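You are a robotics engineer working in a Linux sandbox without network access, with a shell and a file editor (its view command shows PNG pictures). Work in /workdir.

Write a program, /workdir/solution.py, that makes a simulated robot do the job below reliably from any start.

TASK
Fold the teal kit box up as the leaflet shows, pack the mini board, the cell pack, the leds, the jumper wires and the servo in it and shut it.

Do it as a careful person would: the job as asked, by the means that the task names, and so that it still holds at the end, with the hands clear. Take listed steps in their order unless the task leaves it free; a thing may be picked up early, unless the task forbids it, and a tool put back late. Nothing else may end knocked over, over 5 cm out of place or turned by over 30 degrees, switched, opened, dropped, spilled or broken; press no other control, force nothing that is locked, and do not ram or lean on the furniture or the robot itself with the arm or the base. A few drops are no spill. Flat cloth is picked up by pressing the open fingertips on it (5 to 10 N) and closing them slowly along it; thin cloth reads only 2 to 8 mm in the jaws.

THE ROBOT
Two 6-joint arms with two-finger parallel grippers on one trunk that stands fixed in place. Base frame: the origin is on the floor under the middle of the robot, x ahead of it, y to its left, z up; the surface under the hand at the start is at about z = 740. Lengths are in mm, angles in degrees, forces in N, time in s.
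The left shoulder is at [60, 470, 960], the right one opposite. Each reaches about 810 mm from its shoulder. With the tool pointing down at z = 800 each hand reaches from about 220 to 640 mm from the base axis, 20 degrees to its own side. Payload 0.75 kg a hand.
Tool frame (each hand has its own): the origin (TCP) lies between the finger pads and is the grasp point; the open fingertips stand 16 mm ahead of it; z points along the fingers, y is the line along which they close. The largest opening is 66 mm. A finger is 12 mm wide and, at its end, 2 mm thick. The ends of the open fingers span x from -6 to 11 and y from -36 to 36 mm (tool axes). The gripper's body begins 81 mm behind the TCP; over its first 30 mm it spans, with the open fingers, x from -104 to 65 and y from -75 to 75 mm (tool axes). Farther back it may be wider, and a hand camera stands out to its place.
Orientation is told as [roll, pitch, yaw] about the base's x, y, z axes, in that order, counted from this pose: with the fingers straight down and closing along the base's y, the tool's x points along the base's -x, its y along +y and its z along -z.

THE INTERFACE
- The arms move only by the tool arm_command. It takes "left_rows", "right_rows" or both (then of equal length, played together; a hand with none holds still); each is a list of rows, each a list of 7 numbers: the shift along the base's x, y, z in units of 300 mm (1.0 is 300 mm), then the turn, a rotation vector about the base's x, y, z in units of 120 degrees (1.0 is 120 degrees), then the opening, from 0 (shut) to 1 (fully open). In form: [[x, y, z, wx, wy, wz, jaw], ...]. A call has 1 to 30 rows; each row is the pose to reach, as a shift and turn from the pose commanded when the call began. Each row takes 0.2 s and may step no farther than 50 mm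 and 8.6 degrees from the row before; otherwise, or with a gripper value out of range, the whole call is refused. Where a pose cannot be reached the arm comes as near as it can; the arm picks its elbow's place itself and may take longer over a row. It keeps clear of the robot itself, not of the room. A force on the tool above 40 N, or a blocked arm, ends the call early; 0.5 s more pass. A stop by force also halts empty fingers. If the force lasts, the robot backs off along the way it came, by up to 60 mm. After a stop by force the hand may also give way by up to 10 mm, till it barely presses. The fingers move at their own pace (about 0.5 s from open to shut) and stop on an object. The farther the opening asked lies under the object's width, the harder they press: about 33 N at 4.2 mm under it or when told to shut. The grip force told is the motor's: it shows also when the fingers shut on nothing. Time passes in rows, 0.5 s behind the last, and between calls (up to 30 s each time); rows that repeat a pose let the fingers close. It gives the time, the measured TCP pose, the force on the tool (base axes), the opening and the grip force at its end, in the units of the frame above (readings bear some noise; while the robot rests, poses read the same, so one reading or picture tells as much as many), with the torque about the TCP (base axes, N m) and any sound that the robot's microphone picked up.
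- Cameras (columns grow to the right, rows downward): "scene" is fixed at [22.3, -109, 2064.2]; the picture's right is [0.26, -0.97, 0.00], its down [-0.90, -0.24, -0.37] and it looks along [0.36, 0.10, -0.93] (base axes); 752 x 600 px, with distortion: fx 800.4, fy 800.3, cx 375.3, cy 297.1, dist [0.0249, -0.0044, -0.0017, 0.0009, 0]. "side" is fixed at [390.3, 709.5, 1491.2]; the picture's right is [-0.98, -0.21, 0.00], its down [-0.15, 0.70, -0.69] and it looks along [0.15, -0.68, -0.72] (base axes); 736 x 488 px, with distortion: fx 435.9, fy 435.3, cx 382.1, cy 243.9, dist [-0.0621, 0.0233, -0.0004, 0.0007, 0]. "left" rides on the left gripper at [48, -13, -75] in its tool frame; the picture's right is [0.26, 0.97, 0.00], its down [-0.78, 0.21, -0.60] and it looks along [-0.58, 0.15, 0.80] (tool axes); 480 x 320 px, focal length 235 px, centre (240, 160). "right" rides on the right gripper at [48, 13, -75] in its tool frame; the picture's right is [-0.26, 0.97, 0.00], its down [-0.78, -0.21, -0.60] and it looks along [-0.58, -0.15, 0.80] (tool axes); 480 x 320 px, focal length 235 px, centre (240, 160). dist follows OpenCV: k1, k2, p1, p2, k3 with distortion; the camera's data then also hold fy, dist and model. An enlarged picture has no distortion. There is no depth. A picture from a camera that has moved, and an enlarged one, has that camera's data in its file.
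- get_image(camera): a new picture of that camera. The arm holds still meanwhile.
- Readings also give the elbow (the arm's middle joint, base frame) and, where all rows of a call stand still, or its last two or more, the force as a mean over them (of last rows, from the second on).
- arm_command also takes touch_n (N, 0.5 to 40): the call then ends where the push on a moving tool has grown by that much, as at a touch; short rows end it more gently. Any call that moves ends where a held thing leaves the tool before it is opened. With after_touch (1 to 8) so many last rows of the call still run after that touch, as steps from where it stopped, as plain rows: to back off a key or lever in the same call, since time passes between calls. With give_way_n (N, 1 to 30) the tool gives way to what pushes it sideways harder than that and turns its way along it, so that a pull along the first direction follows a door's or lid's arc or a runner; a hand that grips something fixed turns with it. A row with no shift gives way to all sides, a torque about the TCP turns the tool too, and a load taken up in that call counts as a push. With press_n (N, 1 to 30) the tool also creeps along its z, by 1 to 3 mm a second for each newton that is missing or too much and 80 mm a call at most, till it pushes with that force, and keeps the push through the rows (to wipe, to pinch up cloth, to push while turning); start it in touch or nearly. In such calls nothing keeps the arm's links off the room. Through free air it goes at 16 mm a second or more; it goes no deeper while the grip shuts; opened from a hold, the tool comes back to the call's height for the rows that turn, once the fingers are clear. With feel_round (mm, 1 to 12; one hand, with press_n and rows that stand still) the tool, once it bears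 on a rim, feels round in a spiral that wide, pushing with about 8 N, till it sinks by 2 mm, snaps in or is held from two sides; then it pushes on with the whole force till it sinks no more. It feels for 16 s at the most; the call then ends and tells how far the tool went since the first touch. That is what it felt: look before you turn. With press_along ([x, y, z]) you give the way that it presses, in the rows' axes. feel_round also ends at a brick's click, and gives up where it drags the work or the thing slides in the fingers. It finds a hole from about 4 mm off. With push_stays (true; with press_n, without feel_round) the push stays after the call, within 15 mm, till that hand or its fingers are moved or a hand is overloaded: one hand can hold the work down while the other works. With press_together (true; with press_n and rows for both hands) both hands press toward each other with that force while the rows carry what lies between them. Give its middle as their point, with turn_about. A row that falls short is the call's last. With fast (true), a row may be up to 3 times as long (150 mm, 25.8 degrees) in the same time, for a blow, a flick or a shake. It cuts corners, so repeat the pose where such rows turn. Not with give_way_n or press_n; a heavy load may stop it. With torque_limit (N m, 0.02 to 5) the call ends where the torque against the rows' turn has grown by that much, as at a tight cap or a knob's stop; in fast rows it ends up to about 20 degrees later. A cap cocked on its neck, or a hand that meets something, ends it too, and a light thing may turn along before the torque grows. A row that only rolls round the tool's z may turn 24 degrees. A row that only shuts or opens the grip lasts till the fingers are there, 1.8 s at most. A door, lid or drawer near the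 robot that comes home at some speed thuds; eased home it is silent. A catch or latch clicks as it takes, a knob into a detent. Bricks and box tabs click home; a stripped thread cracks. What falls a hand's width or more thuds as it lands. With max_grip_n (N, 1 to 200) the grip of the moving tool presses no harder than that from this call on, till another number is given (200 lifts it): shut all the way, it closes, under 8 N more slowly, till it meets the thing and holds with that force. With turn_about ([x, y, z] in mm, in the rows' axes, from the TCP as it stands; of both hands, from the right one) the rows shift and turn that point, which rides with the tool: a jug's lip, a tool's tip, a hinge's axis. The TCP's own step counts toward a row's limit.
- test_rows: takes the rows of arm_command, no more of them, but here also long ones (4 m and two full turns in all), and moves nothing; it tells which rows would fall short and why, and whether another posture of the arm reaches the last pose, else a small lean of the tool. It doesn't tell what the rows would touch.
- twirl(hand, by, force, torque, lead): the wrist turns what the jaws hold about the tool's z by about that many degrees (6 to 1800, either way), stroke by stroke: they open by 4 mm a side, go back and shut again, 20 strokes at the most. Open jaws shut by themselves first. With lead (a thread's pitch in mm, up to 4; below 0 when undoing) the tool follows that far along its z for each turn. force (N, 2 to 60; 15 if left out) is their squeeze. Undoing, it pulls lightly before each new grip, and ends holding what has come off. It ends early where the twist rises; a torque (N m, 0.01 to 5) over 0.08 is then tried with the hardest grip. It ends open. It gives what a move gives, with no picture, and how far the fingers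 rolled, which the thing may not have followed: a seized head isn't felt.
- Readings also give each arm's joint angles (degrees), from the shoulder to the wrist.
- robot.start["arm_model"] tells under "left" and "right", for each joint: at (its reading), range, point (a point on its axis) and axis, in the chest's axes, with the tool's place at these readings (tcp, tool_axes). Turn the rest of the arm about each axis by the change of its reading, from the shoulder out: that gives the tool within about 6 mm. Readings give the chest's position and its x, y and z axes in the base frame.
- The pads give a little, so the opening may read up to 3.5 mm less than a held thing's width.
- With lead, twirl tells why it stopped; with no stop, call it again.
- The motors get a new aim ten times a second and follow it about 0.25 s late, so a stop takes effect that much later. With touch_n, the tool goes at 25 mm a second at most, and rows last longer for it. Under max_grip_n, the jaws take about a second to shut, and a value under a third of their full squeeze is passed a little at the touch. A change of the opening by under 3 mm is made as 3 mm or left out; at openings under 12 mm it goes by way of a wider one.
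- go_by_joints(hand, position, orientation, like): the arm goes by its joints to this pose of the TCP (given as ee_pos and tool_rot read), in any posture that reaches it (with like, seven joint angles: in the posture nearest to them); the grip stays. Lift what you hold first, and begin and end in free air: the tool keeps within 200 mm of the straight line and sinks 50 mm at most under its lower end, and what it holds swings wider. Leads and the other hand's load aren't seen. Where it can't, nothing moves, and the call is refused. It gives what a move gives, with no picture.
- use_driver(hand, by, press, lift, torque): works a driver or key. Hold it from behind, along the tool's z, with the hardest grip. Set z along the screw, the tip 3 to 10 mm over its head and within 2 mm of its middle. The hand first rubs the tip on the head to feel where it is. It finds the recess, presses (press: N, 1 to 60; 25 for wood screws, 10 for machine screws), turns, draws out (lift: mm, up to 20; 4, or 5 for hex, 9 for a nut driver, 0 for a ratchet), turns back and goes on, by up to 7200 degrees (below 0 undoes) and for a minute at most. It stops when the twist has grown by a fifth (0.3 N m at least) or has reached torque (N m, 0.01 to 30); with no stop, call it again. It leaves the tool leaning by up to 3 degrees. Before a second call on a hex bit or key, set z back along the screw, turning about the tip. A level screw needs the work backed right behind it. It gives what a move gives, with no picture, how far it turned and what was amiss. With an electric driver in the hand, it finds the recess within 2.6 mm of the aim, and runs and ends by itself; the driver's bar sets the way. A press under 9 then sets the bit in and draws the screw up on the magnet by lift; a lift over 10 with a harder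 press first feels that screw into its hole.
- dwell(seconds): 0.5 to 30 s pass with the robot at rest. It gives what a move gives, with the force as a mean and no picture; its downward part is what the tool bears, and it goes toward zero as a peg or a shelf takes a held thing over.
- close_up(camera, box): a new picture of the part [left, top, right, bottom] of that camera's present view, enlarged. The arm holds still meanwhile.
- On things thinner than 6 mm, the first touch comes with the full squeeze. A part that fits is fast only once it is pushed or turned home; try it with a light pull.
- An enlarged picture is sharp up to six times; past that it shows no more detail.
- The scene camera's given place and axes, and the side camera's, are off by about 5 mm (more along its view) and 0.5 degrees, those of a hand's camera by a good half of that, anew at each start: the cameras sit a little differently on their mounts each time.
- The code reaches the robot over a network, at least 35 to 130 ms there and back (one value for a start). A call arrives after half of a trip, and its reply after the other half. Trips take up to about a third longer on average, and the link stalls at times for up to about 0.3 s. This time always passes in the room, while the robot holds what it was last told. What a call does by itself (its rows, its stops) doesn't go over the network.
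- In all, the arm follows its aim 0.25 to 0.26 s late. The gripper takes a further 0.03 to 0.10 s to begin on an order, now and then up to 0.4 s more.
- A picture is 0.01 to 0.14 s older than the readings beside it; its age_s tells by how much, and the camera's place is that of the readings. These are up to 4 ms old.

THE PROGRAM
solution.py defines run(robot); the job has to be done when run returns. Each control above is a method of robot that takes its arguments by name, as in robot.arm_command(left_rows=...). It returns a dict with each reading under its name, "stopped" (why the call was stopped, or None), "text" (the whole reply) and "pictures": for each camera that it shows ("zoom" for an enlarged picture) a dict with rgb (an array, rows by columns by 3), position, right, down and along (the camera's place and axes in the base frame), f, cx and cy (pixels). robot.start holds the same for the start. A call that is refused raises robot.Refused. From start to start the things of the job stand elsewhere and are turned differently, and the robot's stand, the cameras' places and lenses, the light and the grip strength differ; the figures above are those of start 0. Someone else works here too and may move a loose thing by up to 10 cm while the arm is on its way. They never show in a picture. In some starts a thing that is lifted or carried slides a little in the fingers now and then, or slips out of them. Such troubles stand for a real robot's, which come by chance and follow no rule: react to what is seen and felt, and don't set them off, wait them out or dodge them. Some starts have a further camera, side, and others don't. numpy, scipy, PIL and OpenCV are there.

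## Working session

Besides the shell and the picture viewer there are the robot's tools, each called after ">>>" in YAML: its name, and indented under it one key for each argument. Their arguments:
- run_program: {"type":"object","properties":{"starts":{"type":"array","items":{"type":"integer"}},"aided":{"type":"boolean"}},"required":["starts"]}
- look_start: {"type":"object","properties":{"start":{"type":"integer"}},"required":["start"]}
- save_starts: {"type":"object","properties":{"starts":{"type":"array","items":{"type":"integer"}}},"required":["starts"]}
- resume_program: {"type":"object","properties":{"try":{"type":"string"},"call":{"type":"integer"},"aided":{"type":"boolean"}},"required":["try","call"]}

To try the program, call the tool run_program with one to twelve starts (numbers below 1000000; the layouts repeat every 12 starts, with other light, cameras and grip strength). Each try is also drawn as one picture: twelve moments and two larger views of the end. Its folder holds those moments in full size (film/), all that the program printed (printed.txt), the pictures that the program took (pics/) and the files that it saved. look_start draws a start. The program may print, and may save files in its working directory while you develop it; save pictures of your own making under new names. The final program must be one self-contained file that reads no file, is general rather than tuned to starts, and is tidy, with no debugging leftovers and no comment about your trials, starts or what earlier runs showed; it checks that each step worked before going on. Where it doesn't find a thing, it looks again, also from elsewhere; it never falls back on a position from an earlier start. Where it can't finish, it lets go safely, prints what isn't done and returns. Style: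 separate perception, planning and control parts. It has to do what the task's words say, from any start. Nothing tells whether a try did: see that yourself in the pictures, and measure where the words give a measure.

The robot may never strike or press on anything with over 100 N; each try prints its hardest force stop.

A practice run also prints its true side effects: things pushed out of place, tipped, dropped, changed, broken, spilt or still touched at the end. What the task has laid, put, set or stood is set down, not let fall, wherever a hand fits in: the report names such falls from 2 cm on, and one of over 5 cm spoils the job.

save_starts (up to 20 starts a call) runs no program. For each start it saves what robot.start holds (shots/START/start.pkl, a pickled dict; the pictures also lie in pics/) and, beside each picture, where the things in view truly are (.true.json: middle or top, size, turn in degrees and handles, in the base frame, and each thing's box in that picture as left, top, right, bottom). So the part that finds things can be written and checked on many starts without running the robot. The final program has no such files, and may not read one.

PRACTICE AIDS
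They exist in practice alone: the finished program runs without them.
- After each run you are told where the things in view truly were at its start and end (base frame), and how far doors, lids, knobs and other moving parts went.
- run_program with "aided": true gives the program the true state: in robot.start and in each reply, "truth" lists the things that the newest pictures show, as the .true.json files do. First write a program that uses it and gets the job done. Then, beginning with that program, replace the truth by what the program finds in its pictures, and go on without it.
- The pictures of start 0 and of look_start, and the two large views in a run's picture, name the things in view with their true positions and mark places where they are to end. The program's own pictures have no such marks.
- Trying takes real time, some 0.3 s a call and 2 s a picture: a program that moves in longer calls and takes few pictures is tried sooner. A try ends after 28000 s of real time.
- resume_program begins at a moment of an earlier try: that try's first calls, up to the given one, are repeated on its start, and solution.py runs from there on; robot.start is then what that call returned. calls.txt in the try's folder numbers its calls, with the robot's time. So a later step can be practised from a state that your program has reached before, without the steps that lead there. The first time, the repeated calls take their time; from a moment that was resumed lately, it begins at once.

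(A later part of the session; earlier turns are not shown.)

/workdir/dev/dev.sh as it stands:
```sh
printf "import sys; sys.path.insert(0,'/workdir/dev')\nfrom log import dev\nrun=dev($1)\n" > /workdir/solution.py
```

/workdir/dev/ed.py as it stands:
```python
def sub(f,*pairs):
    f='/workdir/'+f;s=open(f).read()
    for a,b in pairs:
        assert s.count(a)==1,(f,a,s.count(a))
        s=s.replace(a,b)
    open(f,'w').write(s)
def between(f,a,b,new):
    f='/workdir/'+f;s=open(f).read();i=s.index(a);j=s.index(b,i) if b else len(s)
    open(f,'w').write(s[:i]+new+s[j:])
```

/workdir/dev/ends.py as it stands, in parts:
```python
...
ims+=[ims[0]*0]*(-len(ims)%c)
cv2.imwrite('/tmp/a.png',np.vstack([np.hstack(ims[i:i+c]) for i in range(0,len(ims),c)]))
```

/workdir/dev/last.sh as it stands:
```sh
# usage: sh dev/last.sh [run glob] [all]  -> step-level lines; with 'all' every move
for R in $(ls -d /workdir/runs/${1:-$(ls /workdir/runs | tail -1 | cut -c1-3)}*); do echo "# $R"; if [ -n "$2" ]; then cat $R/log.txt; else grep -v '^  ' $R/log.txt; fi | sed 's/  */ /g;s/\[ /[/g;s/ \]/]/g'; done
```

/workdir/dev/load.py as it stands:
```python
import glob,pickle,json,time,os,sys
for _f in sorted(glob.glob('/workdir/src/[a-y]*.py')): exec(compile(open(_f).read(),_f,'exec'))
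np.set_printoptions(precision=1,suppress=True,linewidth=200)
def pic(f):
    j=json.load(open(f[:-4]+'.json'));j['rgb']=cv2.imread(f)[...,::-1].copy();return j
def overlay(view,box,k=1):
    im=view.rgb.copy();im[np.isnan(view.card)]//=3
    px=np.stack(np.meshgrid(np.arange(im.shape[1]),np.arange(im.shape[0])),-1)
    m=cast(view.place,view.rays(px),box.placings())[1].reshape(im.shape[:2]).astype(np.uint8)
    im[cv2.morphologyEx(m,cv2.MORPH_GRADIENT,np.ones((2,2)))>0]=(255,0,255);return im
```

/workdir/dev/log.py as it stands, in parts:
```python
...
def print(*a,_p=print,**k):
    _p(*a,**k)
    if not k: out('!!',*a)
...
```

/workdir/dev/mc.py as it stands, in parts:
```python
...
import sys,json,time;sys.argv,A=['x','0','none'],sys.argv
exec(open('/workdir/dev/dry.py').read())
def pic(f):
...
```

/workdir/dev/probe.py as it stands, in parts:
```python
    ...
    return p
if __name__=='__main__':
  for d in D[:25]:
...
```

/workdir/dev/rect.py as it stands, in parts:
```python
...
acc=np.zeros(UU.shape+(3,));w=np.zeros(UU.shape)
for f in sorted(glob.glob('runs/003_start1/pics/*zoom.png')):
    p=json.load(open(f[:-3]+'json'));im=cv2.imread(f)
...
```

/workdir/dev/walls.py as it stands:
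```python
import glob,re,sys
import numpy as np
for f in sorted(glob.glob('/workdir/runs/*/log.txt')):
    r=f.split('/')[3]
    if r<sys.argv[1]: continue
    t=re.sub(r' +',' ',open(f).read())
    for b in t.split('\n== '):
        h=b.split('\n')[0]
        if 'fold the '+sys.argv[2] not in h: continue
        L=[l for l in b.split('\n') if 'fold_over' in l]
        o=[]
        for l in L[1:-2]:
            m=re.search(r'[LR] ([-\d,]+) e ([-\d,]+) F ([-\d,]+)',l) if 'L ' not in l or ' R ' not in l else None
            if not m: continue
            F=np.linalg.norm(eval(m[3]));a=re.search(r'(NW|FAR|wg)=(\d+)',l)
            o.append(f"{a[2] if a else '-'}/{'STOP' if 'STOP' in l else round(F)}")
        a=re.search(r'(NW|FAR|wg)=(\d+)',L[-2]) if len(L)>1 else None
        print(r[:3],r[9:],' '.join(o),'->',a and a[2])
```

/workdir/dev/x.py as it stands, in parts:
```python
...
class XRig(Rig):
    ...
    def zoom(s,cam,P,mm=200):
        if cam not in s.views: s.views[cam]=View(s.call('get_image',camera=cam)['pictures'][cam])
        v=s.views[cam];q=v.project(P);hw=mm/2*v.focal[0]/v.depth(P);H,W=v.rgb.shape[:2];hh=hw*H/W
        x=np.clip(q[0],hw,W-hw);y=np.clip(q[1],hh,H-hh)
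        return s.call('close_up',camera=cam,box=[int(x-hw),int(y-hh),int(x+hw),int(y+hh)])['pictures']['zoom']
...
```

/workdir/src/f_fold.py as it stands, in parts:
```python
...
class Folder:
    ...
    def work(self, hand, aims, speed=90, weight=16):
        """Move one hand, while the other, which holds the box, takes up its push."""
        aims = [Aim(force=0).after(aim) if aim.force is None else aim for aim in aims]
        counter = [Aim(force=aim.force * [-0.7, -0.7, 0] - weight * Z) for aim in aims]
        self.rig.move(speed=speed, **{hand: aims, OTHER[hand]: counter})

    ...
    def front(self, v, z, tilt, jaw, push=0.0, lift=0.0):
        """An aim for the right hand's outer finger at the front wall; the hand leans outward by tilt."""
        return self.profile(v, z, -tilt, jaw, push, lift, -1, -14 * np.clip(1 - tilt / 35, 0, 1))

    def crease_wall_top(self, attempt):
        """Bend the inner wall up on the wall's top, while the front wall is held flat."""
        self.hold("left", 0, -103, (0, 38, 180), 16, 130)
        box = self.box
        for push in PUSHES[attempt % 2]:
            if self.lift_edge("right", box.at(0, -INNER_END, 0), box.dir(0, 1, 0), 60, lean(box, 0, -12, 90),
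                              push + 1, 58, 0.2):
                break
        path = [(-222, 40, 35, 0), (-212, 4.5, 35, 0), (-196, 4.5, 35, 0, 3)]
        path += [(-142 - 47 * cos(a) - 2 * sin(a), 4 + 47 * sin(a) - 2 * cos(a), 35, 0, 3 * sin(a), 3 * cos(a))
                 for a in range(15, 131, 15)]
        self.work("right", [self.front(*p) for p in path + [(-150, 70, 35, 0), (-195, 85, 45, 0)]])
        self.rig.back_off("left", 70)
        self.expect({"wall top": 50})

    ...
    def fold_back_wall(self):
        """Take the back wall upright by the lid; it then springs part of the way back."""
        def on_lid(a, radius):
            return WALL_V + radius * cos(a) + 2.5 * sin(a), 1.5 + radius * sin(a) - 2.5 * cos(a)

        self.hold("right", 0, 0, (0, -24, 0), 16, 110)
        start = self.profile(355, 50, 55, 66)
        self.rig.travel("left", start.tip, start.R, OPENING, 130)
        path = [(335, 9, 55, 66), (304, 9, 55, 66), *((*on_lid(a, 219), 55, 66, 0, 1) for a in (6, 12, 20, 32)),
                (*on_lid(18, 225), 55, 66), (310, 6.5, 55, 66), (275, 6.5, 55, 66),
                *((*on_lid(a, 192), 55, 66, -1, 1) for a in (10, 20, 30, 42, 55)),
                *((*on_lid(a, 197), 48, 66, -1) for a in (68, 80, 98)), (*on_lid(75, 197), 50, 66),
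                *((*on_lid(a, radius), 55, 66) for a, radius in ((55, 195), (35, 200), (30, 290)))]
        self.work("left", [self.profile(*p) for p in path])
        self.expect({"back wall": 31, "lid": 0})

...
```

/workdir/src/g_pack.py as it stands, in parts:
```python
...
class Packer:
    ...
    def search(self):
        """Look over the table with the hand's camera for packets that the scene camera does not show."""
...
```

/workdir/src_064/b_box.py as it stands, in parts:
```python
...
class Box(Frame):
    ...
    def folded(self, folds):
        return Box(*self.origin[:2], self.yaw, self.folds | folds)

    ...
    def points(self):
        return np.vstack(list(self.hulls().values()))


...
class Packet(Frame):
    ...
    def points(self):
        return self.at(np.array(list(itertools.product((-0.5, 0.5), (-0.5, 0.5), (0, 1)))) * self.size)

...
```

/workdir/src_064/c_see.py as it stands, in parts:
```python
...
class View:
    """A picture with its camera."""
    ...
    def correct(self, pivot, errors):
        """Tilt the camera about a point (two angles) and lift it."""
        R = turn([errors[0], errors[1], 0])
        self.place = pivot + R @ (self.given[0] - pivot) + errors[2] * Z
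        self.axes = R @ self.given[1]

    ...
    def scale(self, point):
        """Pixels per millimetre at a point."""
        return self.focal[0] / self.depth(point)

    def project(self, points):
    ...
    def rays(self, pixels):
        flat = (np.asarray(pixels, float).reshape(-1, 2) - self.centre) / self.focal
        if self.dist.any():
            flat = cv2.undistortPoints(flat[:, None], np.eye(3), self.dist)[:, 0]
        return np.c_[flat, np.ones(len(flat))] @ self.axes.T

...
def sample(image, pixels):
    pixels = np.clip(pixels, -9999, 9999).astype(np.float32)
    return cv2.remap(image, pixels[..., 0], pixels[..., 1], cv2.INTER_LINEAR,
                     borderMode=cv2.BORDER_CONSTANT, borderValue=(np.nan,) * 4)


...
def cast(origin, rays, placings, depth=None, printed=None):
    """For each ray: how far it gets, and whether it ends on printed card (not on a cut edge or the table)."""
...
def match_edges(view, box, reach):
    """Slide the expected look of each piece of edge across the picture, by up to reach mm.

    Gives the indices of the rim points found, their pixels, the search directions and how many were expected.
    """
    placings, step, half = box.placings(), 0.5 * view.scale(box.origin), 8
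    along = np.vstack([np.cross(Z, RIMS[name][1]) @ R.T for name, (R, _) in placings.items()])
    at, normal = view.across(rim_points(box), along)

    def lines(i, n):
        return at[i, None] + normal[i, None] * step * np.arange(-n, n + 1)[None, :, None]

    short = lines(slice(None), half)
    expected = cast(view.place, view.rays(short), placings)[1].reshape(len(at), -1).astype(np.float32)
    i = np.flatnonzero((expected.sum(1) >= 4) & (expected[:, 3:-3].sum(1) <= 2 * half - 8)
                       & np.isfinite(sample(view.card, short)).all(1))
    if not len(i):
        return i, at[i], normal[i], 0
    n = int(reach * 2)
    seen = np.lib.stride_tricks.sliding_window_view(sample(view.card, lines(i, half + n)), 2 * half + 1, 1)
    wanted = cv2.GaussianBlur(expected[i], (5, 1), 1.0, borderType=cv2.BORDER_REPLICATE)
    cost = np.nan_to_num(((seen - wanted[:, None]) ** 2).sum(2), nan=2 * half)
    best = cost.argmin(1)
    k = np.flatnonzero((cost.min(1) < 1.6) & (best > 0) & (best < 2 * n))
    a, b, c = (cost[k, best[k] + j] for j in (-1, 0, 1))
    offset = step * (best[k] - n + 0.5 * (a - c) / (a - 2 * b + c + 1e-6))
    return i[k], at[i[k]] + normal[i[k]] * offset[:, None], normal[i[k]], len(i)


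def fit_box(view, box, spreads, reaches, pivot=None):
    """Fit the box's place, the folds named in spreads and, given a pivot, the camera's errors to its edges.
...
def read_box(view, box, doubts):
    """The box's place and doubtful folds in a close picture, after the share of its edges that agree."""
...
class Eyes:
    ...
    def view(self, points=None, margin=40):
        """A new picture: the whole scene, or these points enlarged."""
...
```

```bash
cd /workdir && cat > /tmp/t.py <<'E'
import sys;sys.path.insert(0,'/workdir/dev')
from load import *
K=pickle.load(open('/workdir/runs/070_start308/kept.pkl','rb'));k=K[max(K)]
ims=[]
for f in ('661','689'):
    v=View(pic(f'/workdir/runs/070_start308/pics/{f}_zoom.png'))
    v.correct(np.array([400,0,TABLE]),k['errors'])
    b=Box(*k['box']).folded({"back wall": 89, "lid": 92, "tuck": 87})
    a,s=read_box(v,b,LID_DOUBTS+[TUCK_DOUBT])
    i,px,nm,ex=match_edges(v,s,2)
    im=overlay(v,s)
    for p in px: cv2.circle(im,tuple(p.astype(int).tolist()),1,(255,255,0),-1)
    c=v.project(s.points());lo=np.maximum(c.min(0)-20,0).astype(int);hi=(c.max(0)+20).astype(int)
    hi[1]=min(hi[1],lo[1]+(hi[0]-lo[0]))
    for m in (im,np.repeat((np.nan_to_num(v.card)*255).astype(np.uint8)[...,None],3,2)):
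        ims.append(cv2.resize(m[lo[1]:hi[1],lo[0]:hi[0]],(700,700),interpolation=cv2.INTER_CUBIC))
    print(v.place,v.scale(s.origin))
cv2.imwrite('/tmp/a.png',np.vstack([np.hstack(ims[:2]),np.hstack(ims[2:])])[...,::-1])
E
python3 /tmp/t.py
```

```text
[ 547.9   19.1 1784.3] 1.2223198470656529
[ 547.9   19.1 1784.3] 1.143913067739474
```

View /tmp/a.png

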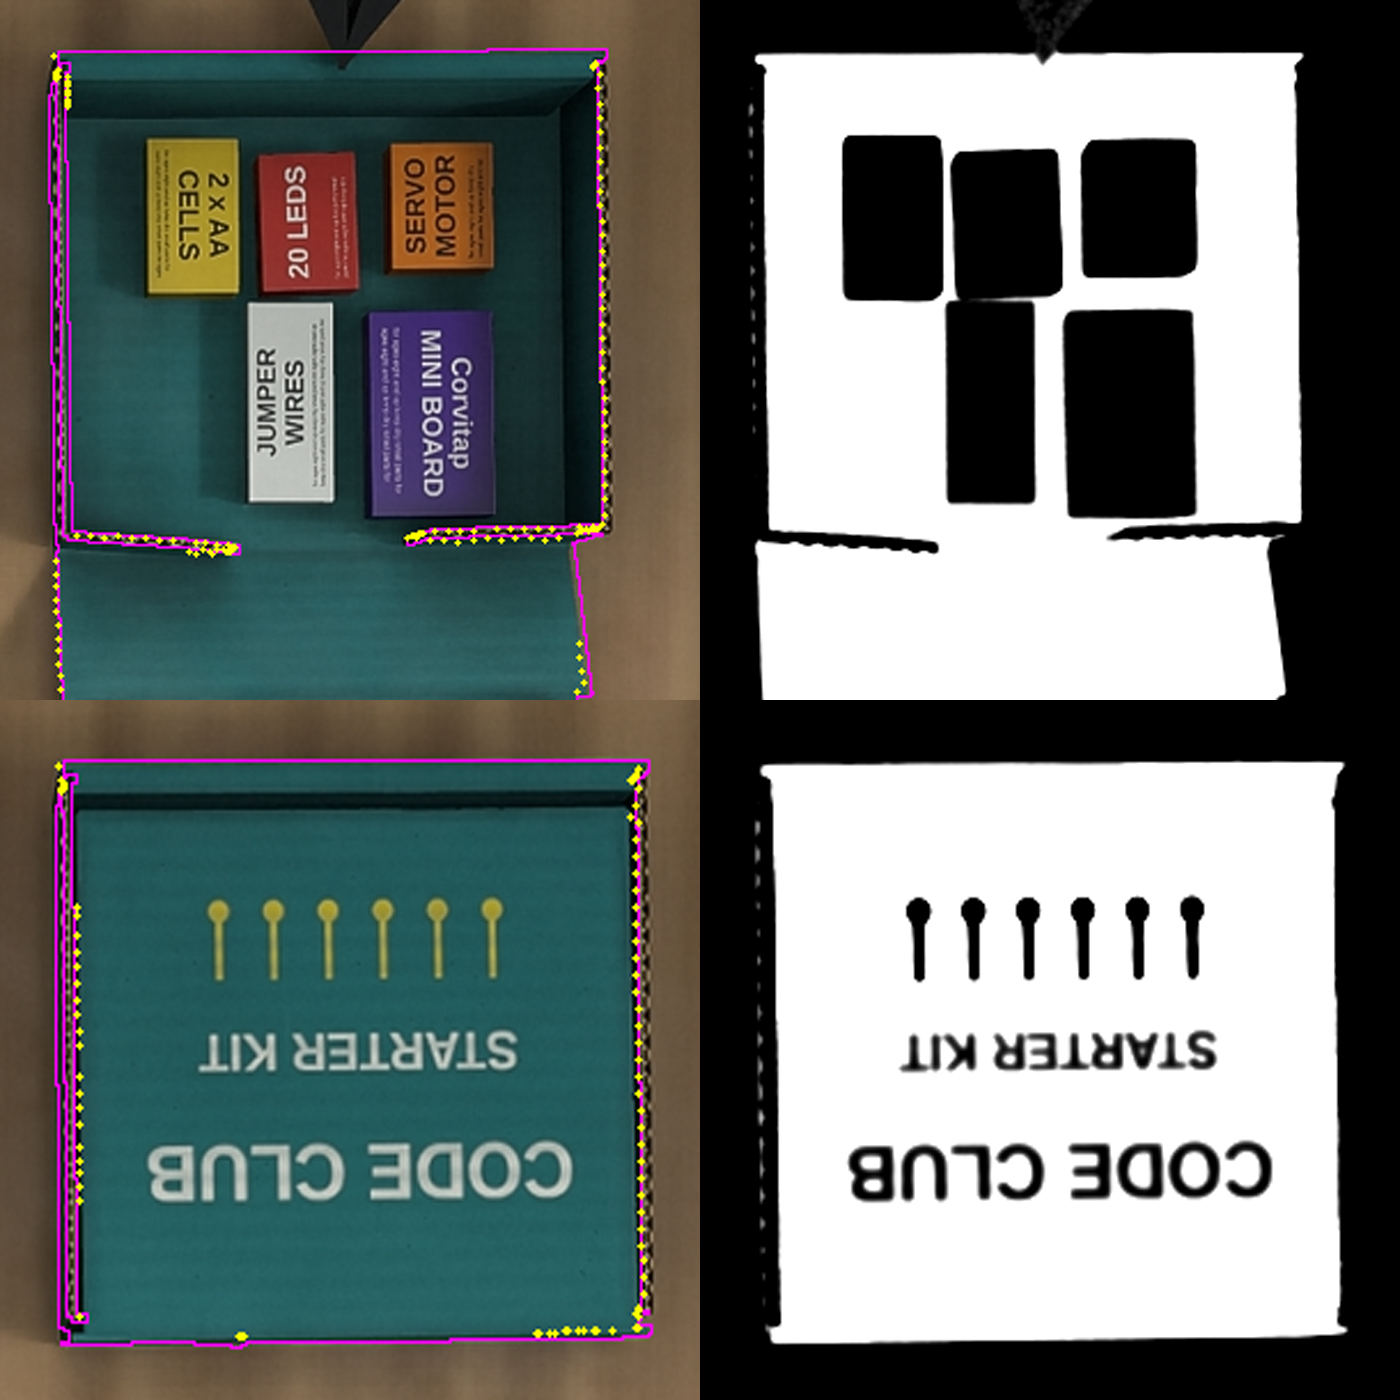

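```bash
cd /workdir && sed -n 630,645p runs/070_start308/calls.txt | cut -c1-200; ls runs/070_start308/pics | head -20; ls runs/070_start308/; du -sh runs; df -h /workdir | tail -1
```

```text
630 926.6 s arm_command
631 928.6 s arm_command
632 929.9 s arm_command
633 931.3 s arm_command
634 932.7 s arm_command
635 933.9 s arm_command
636 936.0 s go_by_joints
637 937.0 s arm_command
638 938.7 s go_by_joints
639 938.8 s close_up
640 940.1 s get_image
641 940.8 s close_up
642 942.2 s get_image
643 942.9 s close_up
644 944.4 s get_image
645 945.1 s close_up
000_left.json
000_left.png
000_right.json
000_right.png
000_scene.json
000_scene.png
000_side.json
000_side.png
003_scene.json
003_scene.png
004_zoom.json
004_zoom.png
006_left.json
006_left.png
009_left.json
009_left.png
011_left.json
011_left.png
013_left.json
013_left.png
calls.txt
film
film.png
kept.pkl
log.txt
pics
printed.txt
shots_-1.pkl
shots_1.pkl
solution.py
6.8G	runs
/dev/vda        252G  8.7G   73G  11% /
```

```bash
cd /workdir && cat > dev/looks.py <<'E'
"""re-run the step-level looks of runs offline: python3 dev/looks.py prefix [step filter]"""
import sys,re;sys.path.insert(0,'/workdir/dev')
from load import *
def cases(prefix,want=''):
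    for d in sorted(glob.glob(f'/workdir/runs/{prefix}*')):
        if not os.path.exists(d+'/kept.pkl'): continue
        K=pickle.load(open(d+'/kept.pkl','rb'));ks=sorted(K)
        ups=[int(l.split()[0]) for l in open(d+'/calls.txt') if l.split()[-1]=='close_up']
        Zs=sorted(glob.glob(d+'/pics/*zoom.png'),key=lambda f:int(os.path.basename(f).split('_')[0]))
        if len(ups)!=len(Zs): continue
        step=None
        for l in open(d+'/log.txt'):
            if l.startswith('=='): step=l[3:].split('(')[0].split(' ',1)[1].strip();k0=int(l.split()[1])
            m=re.match(r'(\d+) look \[\s*([-\d.]+)\s+([-\d.]+)\s*\] ([-\d.]+) q([\d.]+) err \[\s*([-\d.]+)\s+([-\d.]+)\s+([-\d.]+)',l)
            if m and step and re.search(want,step):
                n=int(m[1]);x,y,yaw,q,*err=map(float,m.groups()[1:])
                if n not in ups: continue
                nxt=[k for k in ks if k>=n];k=K[nxt[0]] if nxt else K[ks[-1]]
                b=Box(x,y,yaw,k['box'][3])
                if not nxt and 'shut' in step: b=b.folded({"back wall": 89, "lid": 92, "tuck": 87})
                v=View(pic(Zs[ups.index(n)]));v.correct(np.array([400,0,TABLE]),k['errors'])
                yield os.path.basename(d),step,v,b,q,np.array(err)
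if __name__=='__main__':
    E=[]
    for d,step,v,b,q,err in cases(*sys.argv[1:3]):
        s,a,_=fit_box(v,b,{n:0.4 for n,f in b.folds.items() if f},(5,2.5,2))
        e=err+np.r_[(s.origin-b.origin)[:2],s.yaw-b.yaw];E.append(np.r_[q,a,err,e])
        if len(sys.argv)>3: print(d,step,q,round(a,2),err,e)
    E=np.array(E);np.set_printoptions(precision=2);print(len(E),'q min',E[:,:2].min(0),'mean',E[:,:2].mean(0),'rms',np.sqrt((E[:,2:]**2).mean(0)))
E
time python3 dev/looks.py 0[67][04] "shut" v;  python3 dev/looks.py 0[67][04] "back wall|front wall|wing"
```

```text
064_start158 shut the lid 0.93 0.84 [ 1.8 -0.3 -0.7] [ 1.9 -0.2 -0.7]
064_start159 shut the lid 0.89 0.88 [ 1.2 -0.8  0.7] [ 1.3 -0.7  0.6]
064_start161 shut the lid 0.9 0.83 [ 0.7 -0.  -0.8] [ 0.7 -0.2 -0.9]
064_start166 shut the lid 0.96 0.96 [ 0.3  0.5 -0. ] [ 0.4  0.5 -0.1]
064_start304 shut the lid 0.89 0.88 [ 2.4 -0.7 -0.5] [ 2.5 -0.7 -0.5]
064_start305 shut the lid 0.52 0.48 [-0.8  0.4 -0.5] [-0.7 -0.5 -0.6]
064_start307 shut the lid 0.9 0.89 [ 0.9 -0.3 -0.7] [ 0.8 -0.1 -0.7]
064_start308 shut the lid 0.7 0.52 [-3.9 -0.7 -0.7] [-3.  -0.7 -0.4]
064_start309 shut the lid 0.84 0.86 [ 0.8  1.6 -0.3] [ 0.8  1.6 -0.3]
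064_start311 shut the lid 0.82 0.8 [ 0.2 -0.8 -0. ] [ 0.2 -0.7  0. ]
070_start300 shut the lid 0.87 0.85 [-1.  -0.7  0.3] [-1.3 -0.4  0.3]
070_start314 shut the lid 0.95 0.93 [-0.1 -0.9  0.1] [-0.4 -0.5  0.2]
070_start315 shut the lid 0.67 0.7 [-1.4  0.4  0.4] [-1.3  1.2  0.5]
070_start316 shut the lid 0.82 0.82 [-1.2 -1.  -0.8] [-1.2 -1.  -0.8]
070_start318 shut the lid 0.78 0.79 [-0.4 -1.7 -0.3] [-0.4 -1.7 -0.3]
070_start319 shut the lid 0.93 0.92 [ 1.4 -1.2 -0.2] [ 1.3 -1.2 -0.2]
070_start322 shut the lid 0.89 0.89 [-0.4 -0.8 -0.1] [-0.4 -0.8 -0.1]
070_start323 shut the lid 0.77 0.77 [ 2.  -1.5  0.4] [ 2.  -1.5  0.4]
18 q min [0.52 0.48] mean [0.83 0.81] rms [1.47 0.92 0.49 1.37 0.91 0.5 ]
102 q min [0.49 0.5 ] mean [0.84 0.84] rms [1.27 0.59 0.48 1.25 0.61 0.48]
real	0m2.398s
user	0m4.500s
sys	0m0.080s
```

```bash
cd /workdir && cp -r src src_070 && python3 - <<'E'
import sys
sys.path.insert(0,'dev')
from ed import *
sub('src/c_see.py',
("""    expected = cast(view.place, view.rays(short), placings)[1].reshape(len(at), -1).astype(np.float32)
    i = np.flatnonzero((expected.sum(1) >= 4) & (expected[:, 3:-3].sum(1) <= 2 * half - 8)
                       & np.isfinite(sample(view.card, short)).all(1))
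""","""    depth, printed = (a.reshape(len(at), -1) for a in cast(view.place, view.rays(short), placings))
    steep = np.abs(np.diff(np.pad(np.minimum(depth, 9999), ((0, 0), (1, 1)), "reflect"))) > 6
    known = ~(printed & steep[:, 1:] & steep[:, :-1])       # a face that is seen edge on may not show
    i = np.flatnonzero(((printed & known).sum(1) >= 4) & ((~printed[:, 2:-2]).sum(1) >= 3)
                       & np.isfinite(sample(view.card, short)).all(1))
"""),
("""    wanted = cv2.GaussianBlur(expected[i], (5, 1), 1.0, borderType=cv2.BORDER_REPLICATE)
    cost = np.nan_to_num(((seen - wanted[:, None]) ** 2).sum(2), nan=2 * half)
""","""    wanted = cv2.GaussianBlur(np.float32(printed[i]), (5, 1), 1.0, borderType=cv2.BORDER_REPLICATE)
    cost = np.nan_to_num(((seen - wanted[:, None]) ** 2 * known[i, None]).sum(2), nan=2 * half)
"""))
E
python3 dev/looks.py 0[67][04] "shut" v;  python3 dev/looks.py 0[67][04] "back wall|front wall|wing"; python3 /tmp/t.py
```

```text
064_start158 shut the lid 0.93 0.93 [ 1.8 -0.3 -0.7] [ 1.9 -0.1 -0.7]
064_start159 shut the lid 0.89 0.88 [ 1.2 -0.8  0.7] [ 1.7 -1.1  0.7]
064_start161 shut the lid 0.9 0.94 [ 0.7 -0.  -0.8] [ 1.2 -0.1 -0.6]
064_start166 shut the lid 0.96 0.97 [ 0.3  0.5 -0. ] [0.7 0.3 0.1]
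064_start304 shut the lid 0.89 0.95 [ 2.4 -0.7 -0.5] [ 2.6 -0.5 -0.5]
064_start305 shut the lid 0.52 0.86 [-0.8  0.4 -0.5] [-0.9 -0.3 -0.6]
064_start307 shut the lid 0.9 0.95 [ 0.9 -0.3 -0.7] [ 1.7  0.3 -0.6]
064_start308 shut the lid 0.7 0.73 [-3.9 -0.7 -0.7] [-2.6 -0.5 -0.2]
064_start309 shut the lid 0.84 0.89 [ 0.8  1.6 -0.3] [ 1.   1.7 -0.2]
064_start311 shut the lid 0.82 0.93 [ 0.2 -0.8 -0. ] [ 0.3 -0.7  0. ]
070_start300 shut the lid 0.87 0.95 [-1.  -0.7  0.3] [-0.8 -0.4  0.3]
070_start314 shut the lid 0.95 0.97 [-0.1 -0.9  0.1] [ 0.3 -0.   0.1]
070_start315 shut the lid 0.67 0.7 [-1.4  0.4  0.4] [-0.9  2.3  0.5]
070_start316 shut the lid 0.82 0.88 [-1.2 -1.  -0.8] [-0.9 -1.3 -0.7]
070_start318 shut the lid 0.78 0.95 [-0.4 -1.7 -0.3] [-0.3 -1.7 -0.3]
070_start319 shut the lid 0.93 0.96 [ 1.4 -1.2 -0.2] [ 1.6 -1.2 -0.3]
070_start322 shut the lid 0.89 0.91 [-0.4 -0.8 -0.1] [-0.2 -1.  -0.1]
070_start323 shut the lid 0.77 0.96 [ 2.  -1.5  0.4] [ 2.  -1.6  0.4]
18 q min [0.52 0.7 ] mean [0.83 0.91] rms [1.47 0.92 0.49 1.42 1.06 0.44]
102 q min [0.49 0.68] mean [0.84 0.9 ] rms [1.27 0.59 0.48 1.34 0.68 0.49]
[ 547.9   19.1 1784.3] 1.2223084572797136
[ 547.9   19.1 1784.3] 1.1439109739063908
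```

View /tmp/a.png

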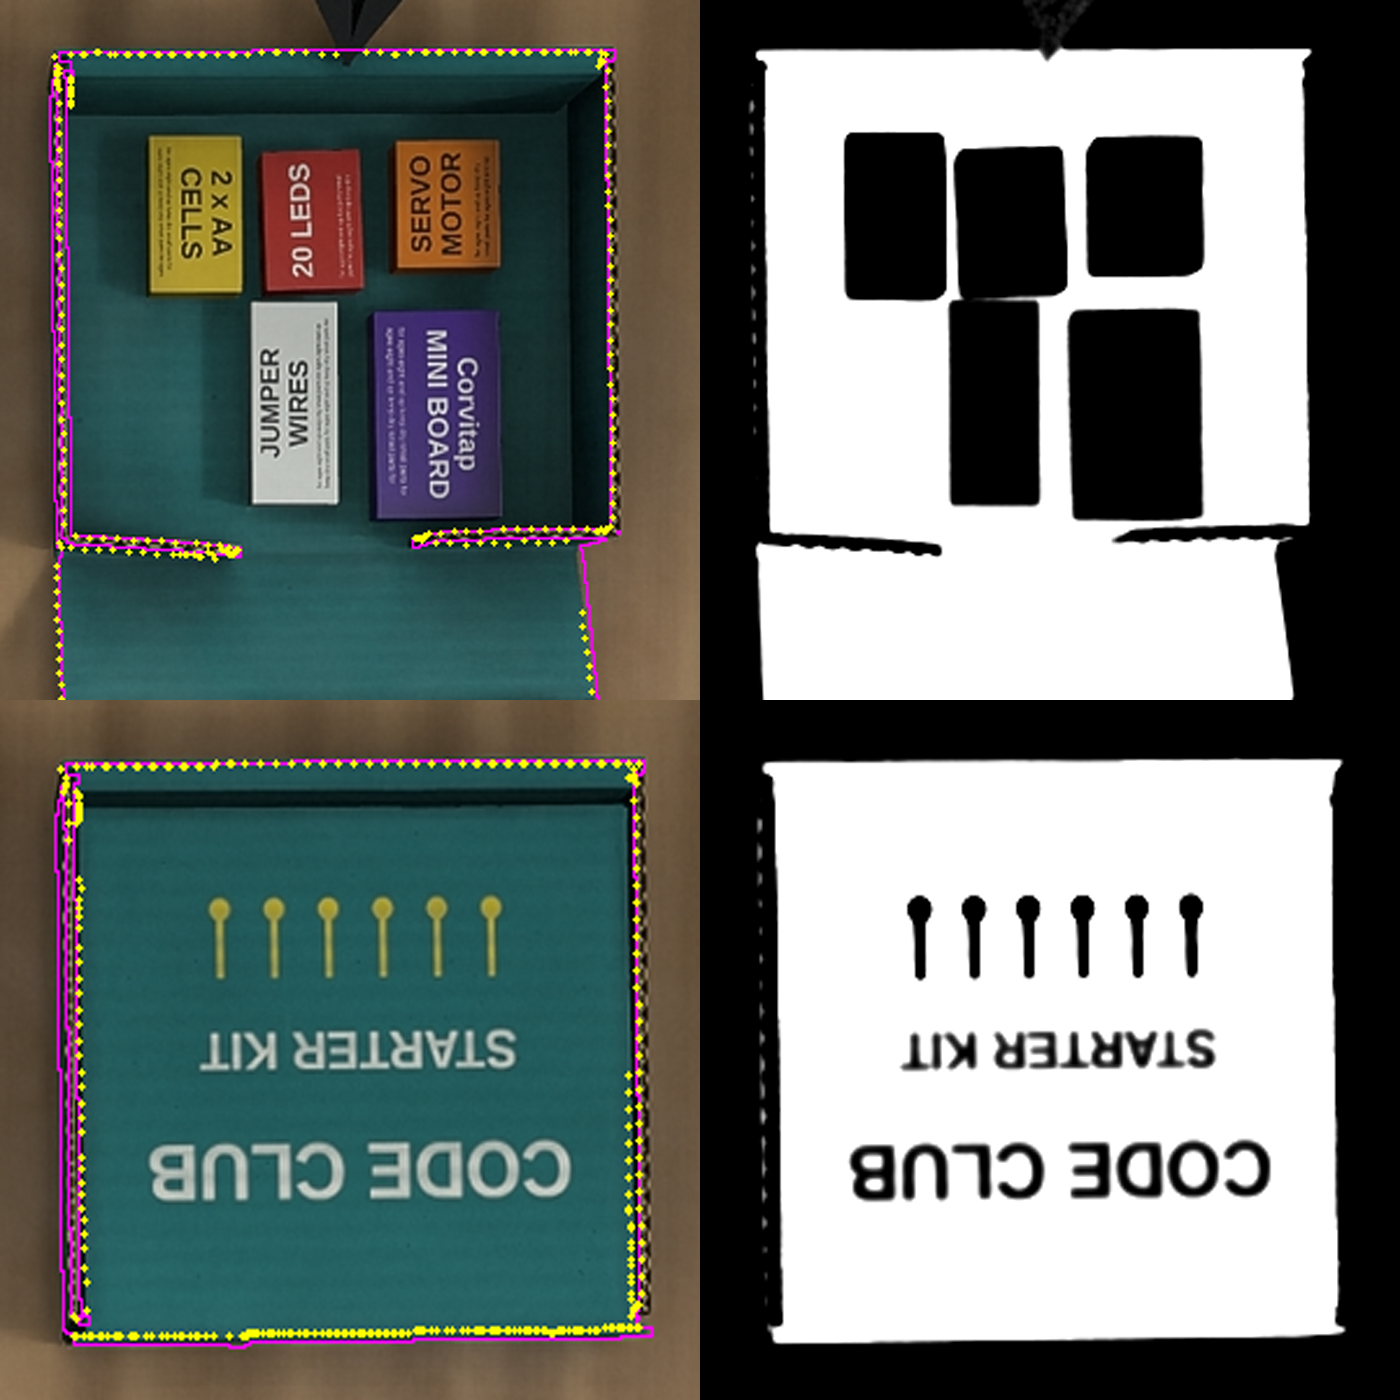

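```bash
cd /workdir && python3 dev/looks.py 070_start308 "" v | cut -c1-120; python3 dev/looks.py 0[67][04] "ear|near wall|far wall|top"
```

```text
070_start308 fold the near wall 0.9 0.9 [-0.9 -0.3 -0.2] [-0.9 -0.3 -0.2]
070_start308 fold the far wall 0.85 0.88 [-0.5  0.1 -0.7] [-0.4  0.1 -0.7]
070_start308 fold the near back ear 0.88 0.87 [-0.7 -0.6 -0.5] [-0.6 -0.6 -0.5]
070_start308 fold the far back ear 0.81 0.87 [-0.2  0.3 -0.4] [-0.2  0.3 -0.4]
070_start308 fold the near front ear 0.79 0.83 [-0.  -0.1 -0.4] [ 0.  -0.1 -0.4]
070_start308 fold the far front ear 0.87 0.86 [ 0.3 -0.2 -0.6] [ 0.3 -0.3 -0.6]
070_start308 square the walls 0.63 0.82 [-0.4  0.5 -0.2] [-0.5  0.5 -0.2]
070_start308 crease the wall's top 0.71 0.86 [ 0.2 -0.1 -0.2] [ 0.3  0.  -0.2]
070_start308 fold the front wall 0.54 0.84 [-0.   0.2 -0.2] [-0.6  0.4 -0.3]
070_start308 fold the near wing 0.63 0.92 [-1.9  0.3 -0.7] [-1.9  0.4 -0.7]
070_start308 fold the far wing 0.49 0.92 [-1.5 -0.1 -0.5] [-1.6  0.  -0.5]
070_start308 crease the tuck 0.51 0.92 [-1.9  0.  -0.5] [-1.9  0.1 -0.5]
070_start308 fold the back wall 0.51 0.94 [-1.7  0.2 -0.7] [-1.6  0.4 -0.7]
13 q min [0.49 0.82] mean [0.7  0.88] rms [1.05 0.28 0.49 1.06 0.33 0.49]
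201 q min [0.61 0.69] mean [0.85 0.89] rms [0.69 0.52 0.47 0.73 0.54 0.47]
```

```bash
cd /workdir
python3 - <<'E'
import sys
sys.path.insert(0,'dev')
from ed import *
sub('src/f_fold.py',
("""        path += [(-142 - 47 * cos(a) - 2 * sin(a), 4 + 47 * sin(a) - 2 * cos(a), 35, 0, 3 * sin(a), 3 * cos(a))
                 for a in range(15, 131, 15)]
        self.work("right", [self.front(*p) for p in path + [(-150, 70, 35, 0), (-195, 85, 45, 0)]])
""","""        path += [(-142 - r * cos(a) - 2 * sin(a), 4 + r * sin(a) - 2 * cos(a), 35, 0, f * sin(a) - o * cos(a), f * cos(a) + o * sin(a))
                 for a, r, f, o in ((15, 47, 3, 0), (30, 47, 3, 0), (45, 47, 3, 1), (40, 30, 3, 0), (60, 32, 6, 1), (75, 35, 6, 2), (90, 38, 6, 2), (105, 42, 5, 2), (120, 46, 4, 2))]
        for p in path + [(-150, 70, 35, 0), (-195, 85, 45, 0)]:
            self.work("right", [self.front(*p)], weight=20)
"""))
E
sh dev/dev.sh "'070_start301',318,stop='fold the front'"; grep "== .*crease the wall" runs/070_start3{01,08,09,17}/log.txt
```

```text
runs/070_start301/log.txt:== 318 crease the wall's top (sim 476 real 295)
runs/070_start308/log.txt:== 317 crease the wall's top (sim 464 real 286)
runs/070_start309/log.txt:== 325 crease the wall's top (sim 475 real 300)
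runs/070_start317/log.txt:== 332 crease the wall's top (sim 484 real 304)
```

>>> resume_program:
  try: "070_start301"
  call: 318
  aided: true

```text
start 301: the program ran to its end; ended at 524 s after 39 calls; force stops 0; side effects: none; picture: runs/071_start301/film.png
truly, at the start (base frame, mm): teal kit box middle [393.0, 57.0, 741.0], turned 0.0 degrees; mini board middle [374.0, -249.0, 748.0], turned 89.0 degrees; teal kit box inside top [393.0, 58.0, 743.0], turned 0.0 degrees; cell pack middle [541.0, -192.0, 748.0], turned -86.0 degrees; leds middle [306.0, -263.0, 748.0], turned -120.0 degrees; jumper wires middle [489.0, -269.0, 748.0], turned -23.0 degrees; servo middle [565.0, -290.0, 749.0], turned 101.0 degrees; teal kit box left side middle [272.0, 58.0, 741.0], turned to 0.0 degrees (shut 90.0, open 0.0); teal kit box left front ear middle [271.0, -50.0, 741.0], turned to -0.0 degrees (shut 90.0, open 0.0); teal kit box left back ear middle [273.0, 165.0, 741.0], turned to 0.0 degrees (shut 90.0, open 0.0); teal kit box front wall middle [392.0, -54.0, 741.0], turned to -0.0 degrees (shut 90.0, open 0.0); teal kit box back wall middle [394.0, 168.0, 741.0], turned to -0.0 degrees (shut 90.0, open 0.0); teal kit box wall top middle [392.0, -86.0, 741.0], turned to -0.0 degrees (shut 90.0, open 0.0); teal kit box inner wall middle [391.0, -118.0, 741.0], turned to -0.0 degrees (shut 90.0, open 0.0); teal kit box right side middle [513.0, 56.0, 741.0], turned to -0.0 degrees (shut 90.0, open 0.0); teal kit box left lid wing middle [285.0, 277.0, 741.0], turned to 0.0 degrees (shut 90.0, open 0.0)
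truly, at the end (base frame, mm): teal kit box middle [393.0, 17.0, 742.0], turned 3.0 degrees; mini board middle [394.0, -270.0, 748.0], turned 0.0 degrees; teal kit box inside top [393.0, 19.0, 743.0], turned 3.0 degrees; cell pack middle [553.0, -223.0, 748.0], turned 180.0 degrees; leds middle [302.0, -262.0, 748.0], turned -180.0 degrees; jumper wires middle [489.0, -269.0, 748.0], turned -23.0 degrees; servo middle [565.0, -290.0, 749.0], turned 101.0 degrees; green keycap middle [295.0, 542.0, 746.0], turned -88.0 degrees; white keycap middle [347.0, 543.0, 746.0], turned -96.0 degrees; purple keycap middle [295.0, 492.0, 746.0], turned -92.0 degrees; blue keycap middle [347.0, 493.0, 746.0], turned -94.0 degrees; pink keycap middle [399.0, 542.0, 746.0], turned -89.0 degrees; orange keycap middle [295.0, 443.0, 746.0], turned -87.0 degrees; yellow keycap middle [399.0, 493.0, 746.0], turned -83.0 degrees; red keycap middle [347.0, 443.0, 746.0], turned -90.0 degrees; keypad case middle [395.0, 663.0, 757.0], turned -90.0 degrees
truly, parts that move: teal kit box left side turns from 90 (shut) to 0 (open) degrees: 0 at the start, 0 to 161.6 on the way, 86.4 at the end; teal kit box left front ear turns from 90 (shut) to 0 (open) degrees: -0 at the start, -78.6 to 167.9 on the way, 89.2 at the end; teal kit box left back ear turns from 90 (shut) to 0 (open) degrees: 0 at the start, -78.5 to 166.3 on the way, 86.6 at the end; teal kit box front wall turns from 90 (shut) to 0 (open) degrees: -0 at the start, -0 to 0.2 on the way, 0 at the end; teal kit box back wall turns from 90 (shut) to 0 (open) degrees: -0 at the start, -0.1 to 0.2 on the way, 0 at the end; teal kit box wall top turns from 90 (shut) to 0 (open) degrees: -0 at the start, -0.2 to 91.8 on the way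, 44.2 at the end; teal kit box inner wall turns from 90 (shut) to 0 (open) degrees: -0 at the start, -0 to 33.1 on the way, 14.8 at the end; teal kit box right side turns from 90 (shut) to 0 (open) degrees: -0 at the start, -0 to 161.2 on the way, 87.9 at the end
```

```bash
cd /workdir && sh dev/last.sh "" all | grep -E "lift_edge|crease_wall|look" | cut -c1-170
```

```text
 326 look [397.6 16.1] 3.2 q0.94 err [0. 0.5 0.8] 
 329 look [398. 15.2] 3.2 q0.87 err [0.4 0.7 0.8] 
 330 lift_edge:111 R -2,-176,17 e -2,-0,-1 F 2,0,2 | 
 331 lift_edge:112 R -4,-177,8 e -4,-1,2 F -5,-4,14 | 
 332 lift_edge:118 R -2,-172,8 e -2,-3,2 F -8,-11,12 | 
 333 lift_edge:120 L -1,-106,7 e -0,-4,3 F -3,12,26 R -3,-169,9 e -1,3,0 F -3,-12,2 | 
 334 lift_edge:125 R -2,-148,55 e 1,-7,-4 F -1,-12,5 | WT=25 IW=27 
 335 lift_edge:128 L 0,-106,8 e 1,-4,3 F -1,1,21 R -2,-175,42 e -2,-1,-3 F 6,3,-3 | WT=6 IW=7 
 336 crease_wall_top:267 R -1,-224,38 e -1,-2,-2 F 0,-0,2 | 
 337 crease_wall_top:267 R -0,-212,3 e -0,0,-1 F -4,-2,4 | 
 338 crease_wall_top:267 R -0,-199,2 e -0,-3,-3 F -7,-9,6 | 
 339 crease_wall_top:267 R -0,-197,11 e -0,-9,-4 F -7,-11,-2 | WT=9 IW=11 
 340 crease_wall_top:267 R -0,-190,24 e -0,-7,-2 F -6,-11,1 | WT=16 IW=18 
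 341 crease_wall_top:267 R 1,-180,36 e 1,-3,0 F -4,-7,-1 | WT=24 IW=26 
 342 crease_wall_top:267 R 8,-173,29 e 8,-6,7 F -13,-17,16 | IW=32 
 343 crease_wall_top:267 R 3,-154,34 e 3,6,3 F 1,-3,-5 | WT=43 
 344 crease_wall_top:267 R 1,-150,37 e 1,3,0 F 1,-4,-5 | WT=49 
 345 crease_wall_top:267 R -0,-139,43 e -0,5,1 F 0,-4,-4 | WT=67 
 346 crease_wall_top:267 R -1,-126,46 e -1,7,1 F -5,-6,3 | WT=81 
 347 crease_wall_top:267 R -0,-118,44 e -0,2,-0 F -4,-6,2 | WT=92 
 348 crease_wall_top:267 R -0,-151,67 e -0,-1,-3 F 5,3,-3 | WT=45 IW=15 
 349 crease_wall_top:267 R -0,-196,83 e -0,-1,-2 F 7,2,-3 | 
 350 crease_wall_top:268 L -1,-65,60 e -0,-2,-2 F 5,-6,-4 | 
355 look [398.4 14.9] 3.3 q0.90 err [0.9 0.3 0.9] WT=57(44) IW=1(15)
```

```bash
cd /workdir && python3 - <<'E'
import sys
sys.path.insert(0,'dev')
from ed import *
sub('src/f_fold.py',
("((15, 47, 3, 0), (30, 47, 3, 0), (45, 47, 3, 1), (40, 30, 3, 0), (60, 32, 6, 1), (75, 35, 6, 2), (90, 38, 6, 2), (105, 42, 5, 2), (120, 46, 4, 2))",
"((15, 47, 3, 0), (30, 47, 3, 1), (45, 47, 3, 2), (60, 47, 3, 3), (75, 47, 3, 3), (90, 47, 3, 3), (105, 47, 3, 3), (120, 47, 3, 3))"))
E
```

```text
(no output)
```

>>> resume_program:
  try: "070_start301"
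  call: 318
  aided: true

```text
start 301: the program ran to its end; ended at 523 s after 38 calls; force stops 0; side effects: none; picture: runs/072_start301/film.png
truly, at the start (base frame, mm): teal kit box middle [393.0, 57.0, 741.0], turned 0.0 degrees; mini board middle [374.0, -249.0, 748.0], turned 89.0 degrees; teal kit box inside top [393.0, 58.0, 743.0], turned 0.0 degrees; cell pack middle [541.0, -192.0, 748.0], turned -86.0 degrees; leds middle [306.0, -263.0, 748.0], turned -120.0 degrees; jumper wires middle [489.0, -269.0, 748.0], turned -23.0 degrees; servo middle [565.0, -290.0, 749.0], turned 101.0 degrees; teal kit box left side middle [272.0, 58.0, 741.0], turned to 0.0 degrees (shut 90.0, open 0.0); teal kit box left front ear middle [271.0, -50.0, 741.0], turned to -0.0 degrees (shut 90.0, open 0.0); teal kit box left back ear middle [273.0, 165.0, 741.0], turned to 0.0 degrees (shut 90.0, open 0.0); teal kit box front wall middle [392.0, -54.0, 741.0], turned to -0.0 degrees (shut 90.0, open 0.0); teal kit box back wall middle [394.0, 168.0, 741.0], turned to -0.0 degrees (shut 90.0, open 0.0); teal kit box wall top middle [392.0, -86.0, 741.0], turned to -0.0 degrees (shut 90.0, open 0.0); teal kit box inner wall middle [391.0, -118.0, 741.0], turned to -0.0 degrees (shut 90.0, open 0.0); teal kit box right side middle [513.0, 56.0, 741.0], turned to -0.0 degrees (shut 90.0, open 0.0); teal kit box left lid wing middle [285.0, 277.0, 741.0], turned to 0.0 degrees (shut 90.0, open 0.0)
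truly, at the end (base frame, mm): teal kit box middle [393.0, 16.0, 742.0], turned 3.0 degrees; mini board middle [394.0, -270.0, 748.0], turned 0.0 degrees; teal kit box inside top [393.0, 18.0, 743.0], turned 3.0 degrees; cell pack middle [553.0, -223.0, 748.0], turned 180.0 degrees; leds middle [302.0, -262.0, 748.0], turned -180.0 degrees; jumper wires middle [489.0, -269.0, 748.0], turned -23.0 degrees; servo middle [565.0, -290.0, 749.0], turned 101.0 degrees; green keycap middle [295.0, 542.0, 746.0], turned -88.0 degrees; white keycap middle [347.0, 543.0, 746.0], turned -96.0 degrees; purple keycap middle [295.0, 492.0, 746.0], turned -92.0 degrees; blue keycap middle [347.0, 493.0, 746.0], turned -94.0 degrees; pink keycap middle [399.0, 542.0, 746.0], turned -89.0 degrees; orange keycap middle [295.0, 443.0, 746.0], turned -87.0 degrees; yellow keycap middle [399.0, 493.0, 746.0], turned -83.0 degrees; red keycap middle [347.0, 443.0, 746.0], turned -90.0 degrees; keypad case middle [395.0, 663.0, 757.0], turned -90.0 degrees
truly, parts that move: teal kit box left side turns from 90 (shut) to 0 (open) degrees: 0 at the start, 0 to 86.4 on the way, 86.4 at the end; teal kit box left front ear turns from 90 (shut) to 0 (open) degrees: -0 at the start, -0 to 89.2 on the way, 89.2 at the end; teal kit box left back ear turns from 90 (shut) to 0 (open) degrees: 0 at the start, 0 to 86.7 on the way, 86.6 at the end; teal kit box front wall turns from 90 (shut) to 0 (open) degrees: -0 at the start, -0 to 0.1 on the way, 0 at the end; teal kit box back wall turns from 90 (shut) to 0 (open) degrees: -0 at the start, -0 to -0 on the way, -0 at the end; teal kit box wall top turns from 90 (shut) to 0 (open) degrees: -0 at the start, -0 to 89.8 on the way, 43.3 at the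 end; teal kit box inner wall turns from 90 (shut) to 0 (open) degrees: -0 at the start, -0 to 34.2 on the way, 15.6 at the end; teal kit box right side turns from 90 (shut) to 0 (open) degrees: -0 at the start, -0 to 87.9 on the way, 87.8 at the end
```

```bash
cd /workdir && sh dev/last.sh "" all | grep -E "lift_edge:12[58]|crease_wall|^[0-9]* look" | cut -c1-170
```

```text
 334 lift_edge:125 R -1,-147,55 e 0,-6,-4 F -2,-13,6 | WT=23 IW=31 
 335 lift_edge:128 L -3,-107,7 e -2,-5,2 F 2,-1,21 R -1,-175,42 e -1,-1,-3 F 5,4,-3 | WT=5 IW=10 
 336 crease_wall_top:267 R -1,-224,37 e -1,-2,-3 F 0,1,3 | 
 337 crease_wall_top:267 R 0,-212,4 e 0,0,-0 F -4,-2,3 | 
 338 crease_wall_top:267 R 0,-198,3 e 0,-2,-2 F -6,-9,6 | 
 339 crease_wall_top:267 R -0,-195,10 e -0,-8,-4 F -7,-10,-2 | WT=8 IW=14 
 340 crease_wall_top:267 R 0,-188,24 e 0,-4,-1 F -5,-8,-1 | WT=15 IW=23 
 341 crease_wall_top:267 R 1,-178,36 e 1,-1,-0 F -3,-4,-4 | WT=22 IW=31 
 342 crease_wall_top:267 R 1,-166,44 e 1,1,-0 F 0,-2,-7 | WT=32 IW=34 
 343 crease_wall_top:267 R 1,-156,49 e 1,0,0 F -1,-4,-5 | WT=44 
 344 crease_wall_top:267 R 2,-142,53 e 2,2,2 F -5,-6,3 | WT=60 
 345 crease_wall_top:267 R 2,-127,53 e 2,5,3 F -4,-5,3 | WT=76 
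 346 crease_wall_top:267 R 3,-116,48 e 3,4,3 F -2,-6,2 | WT=90 
 347 crease_wall_top:267 R -1,-151,67 e -1,-1,-3 F 4,2,-3 | WT=44 IW=16 
 348 crease_wall_top:267 R 1,-195,83 e 1,-0,-2 F 5,3,-3 | 
 349 crease_wall_top:268 L -2,-64,60 e 0,-0,-2 F 5,-7,-4 | box(393,16,1 y3 t0) 
354 look [398.5 14.5] 3.4 q0.89 err [0.9 0.9 1.] WT=57(43) IW=0(16)
```

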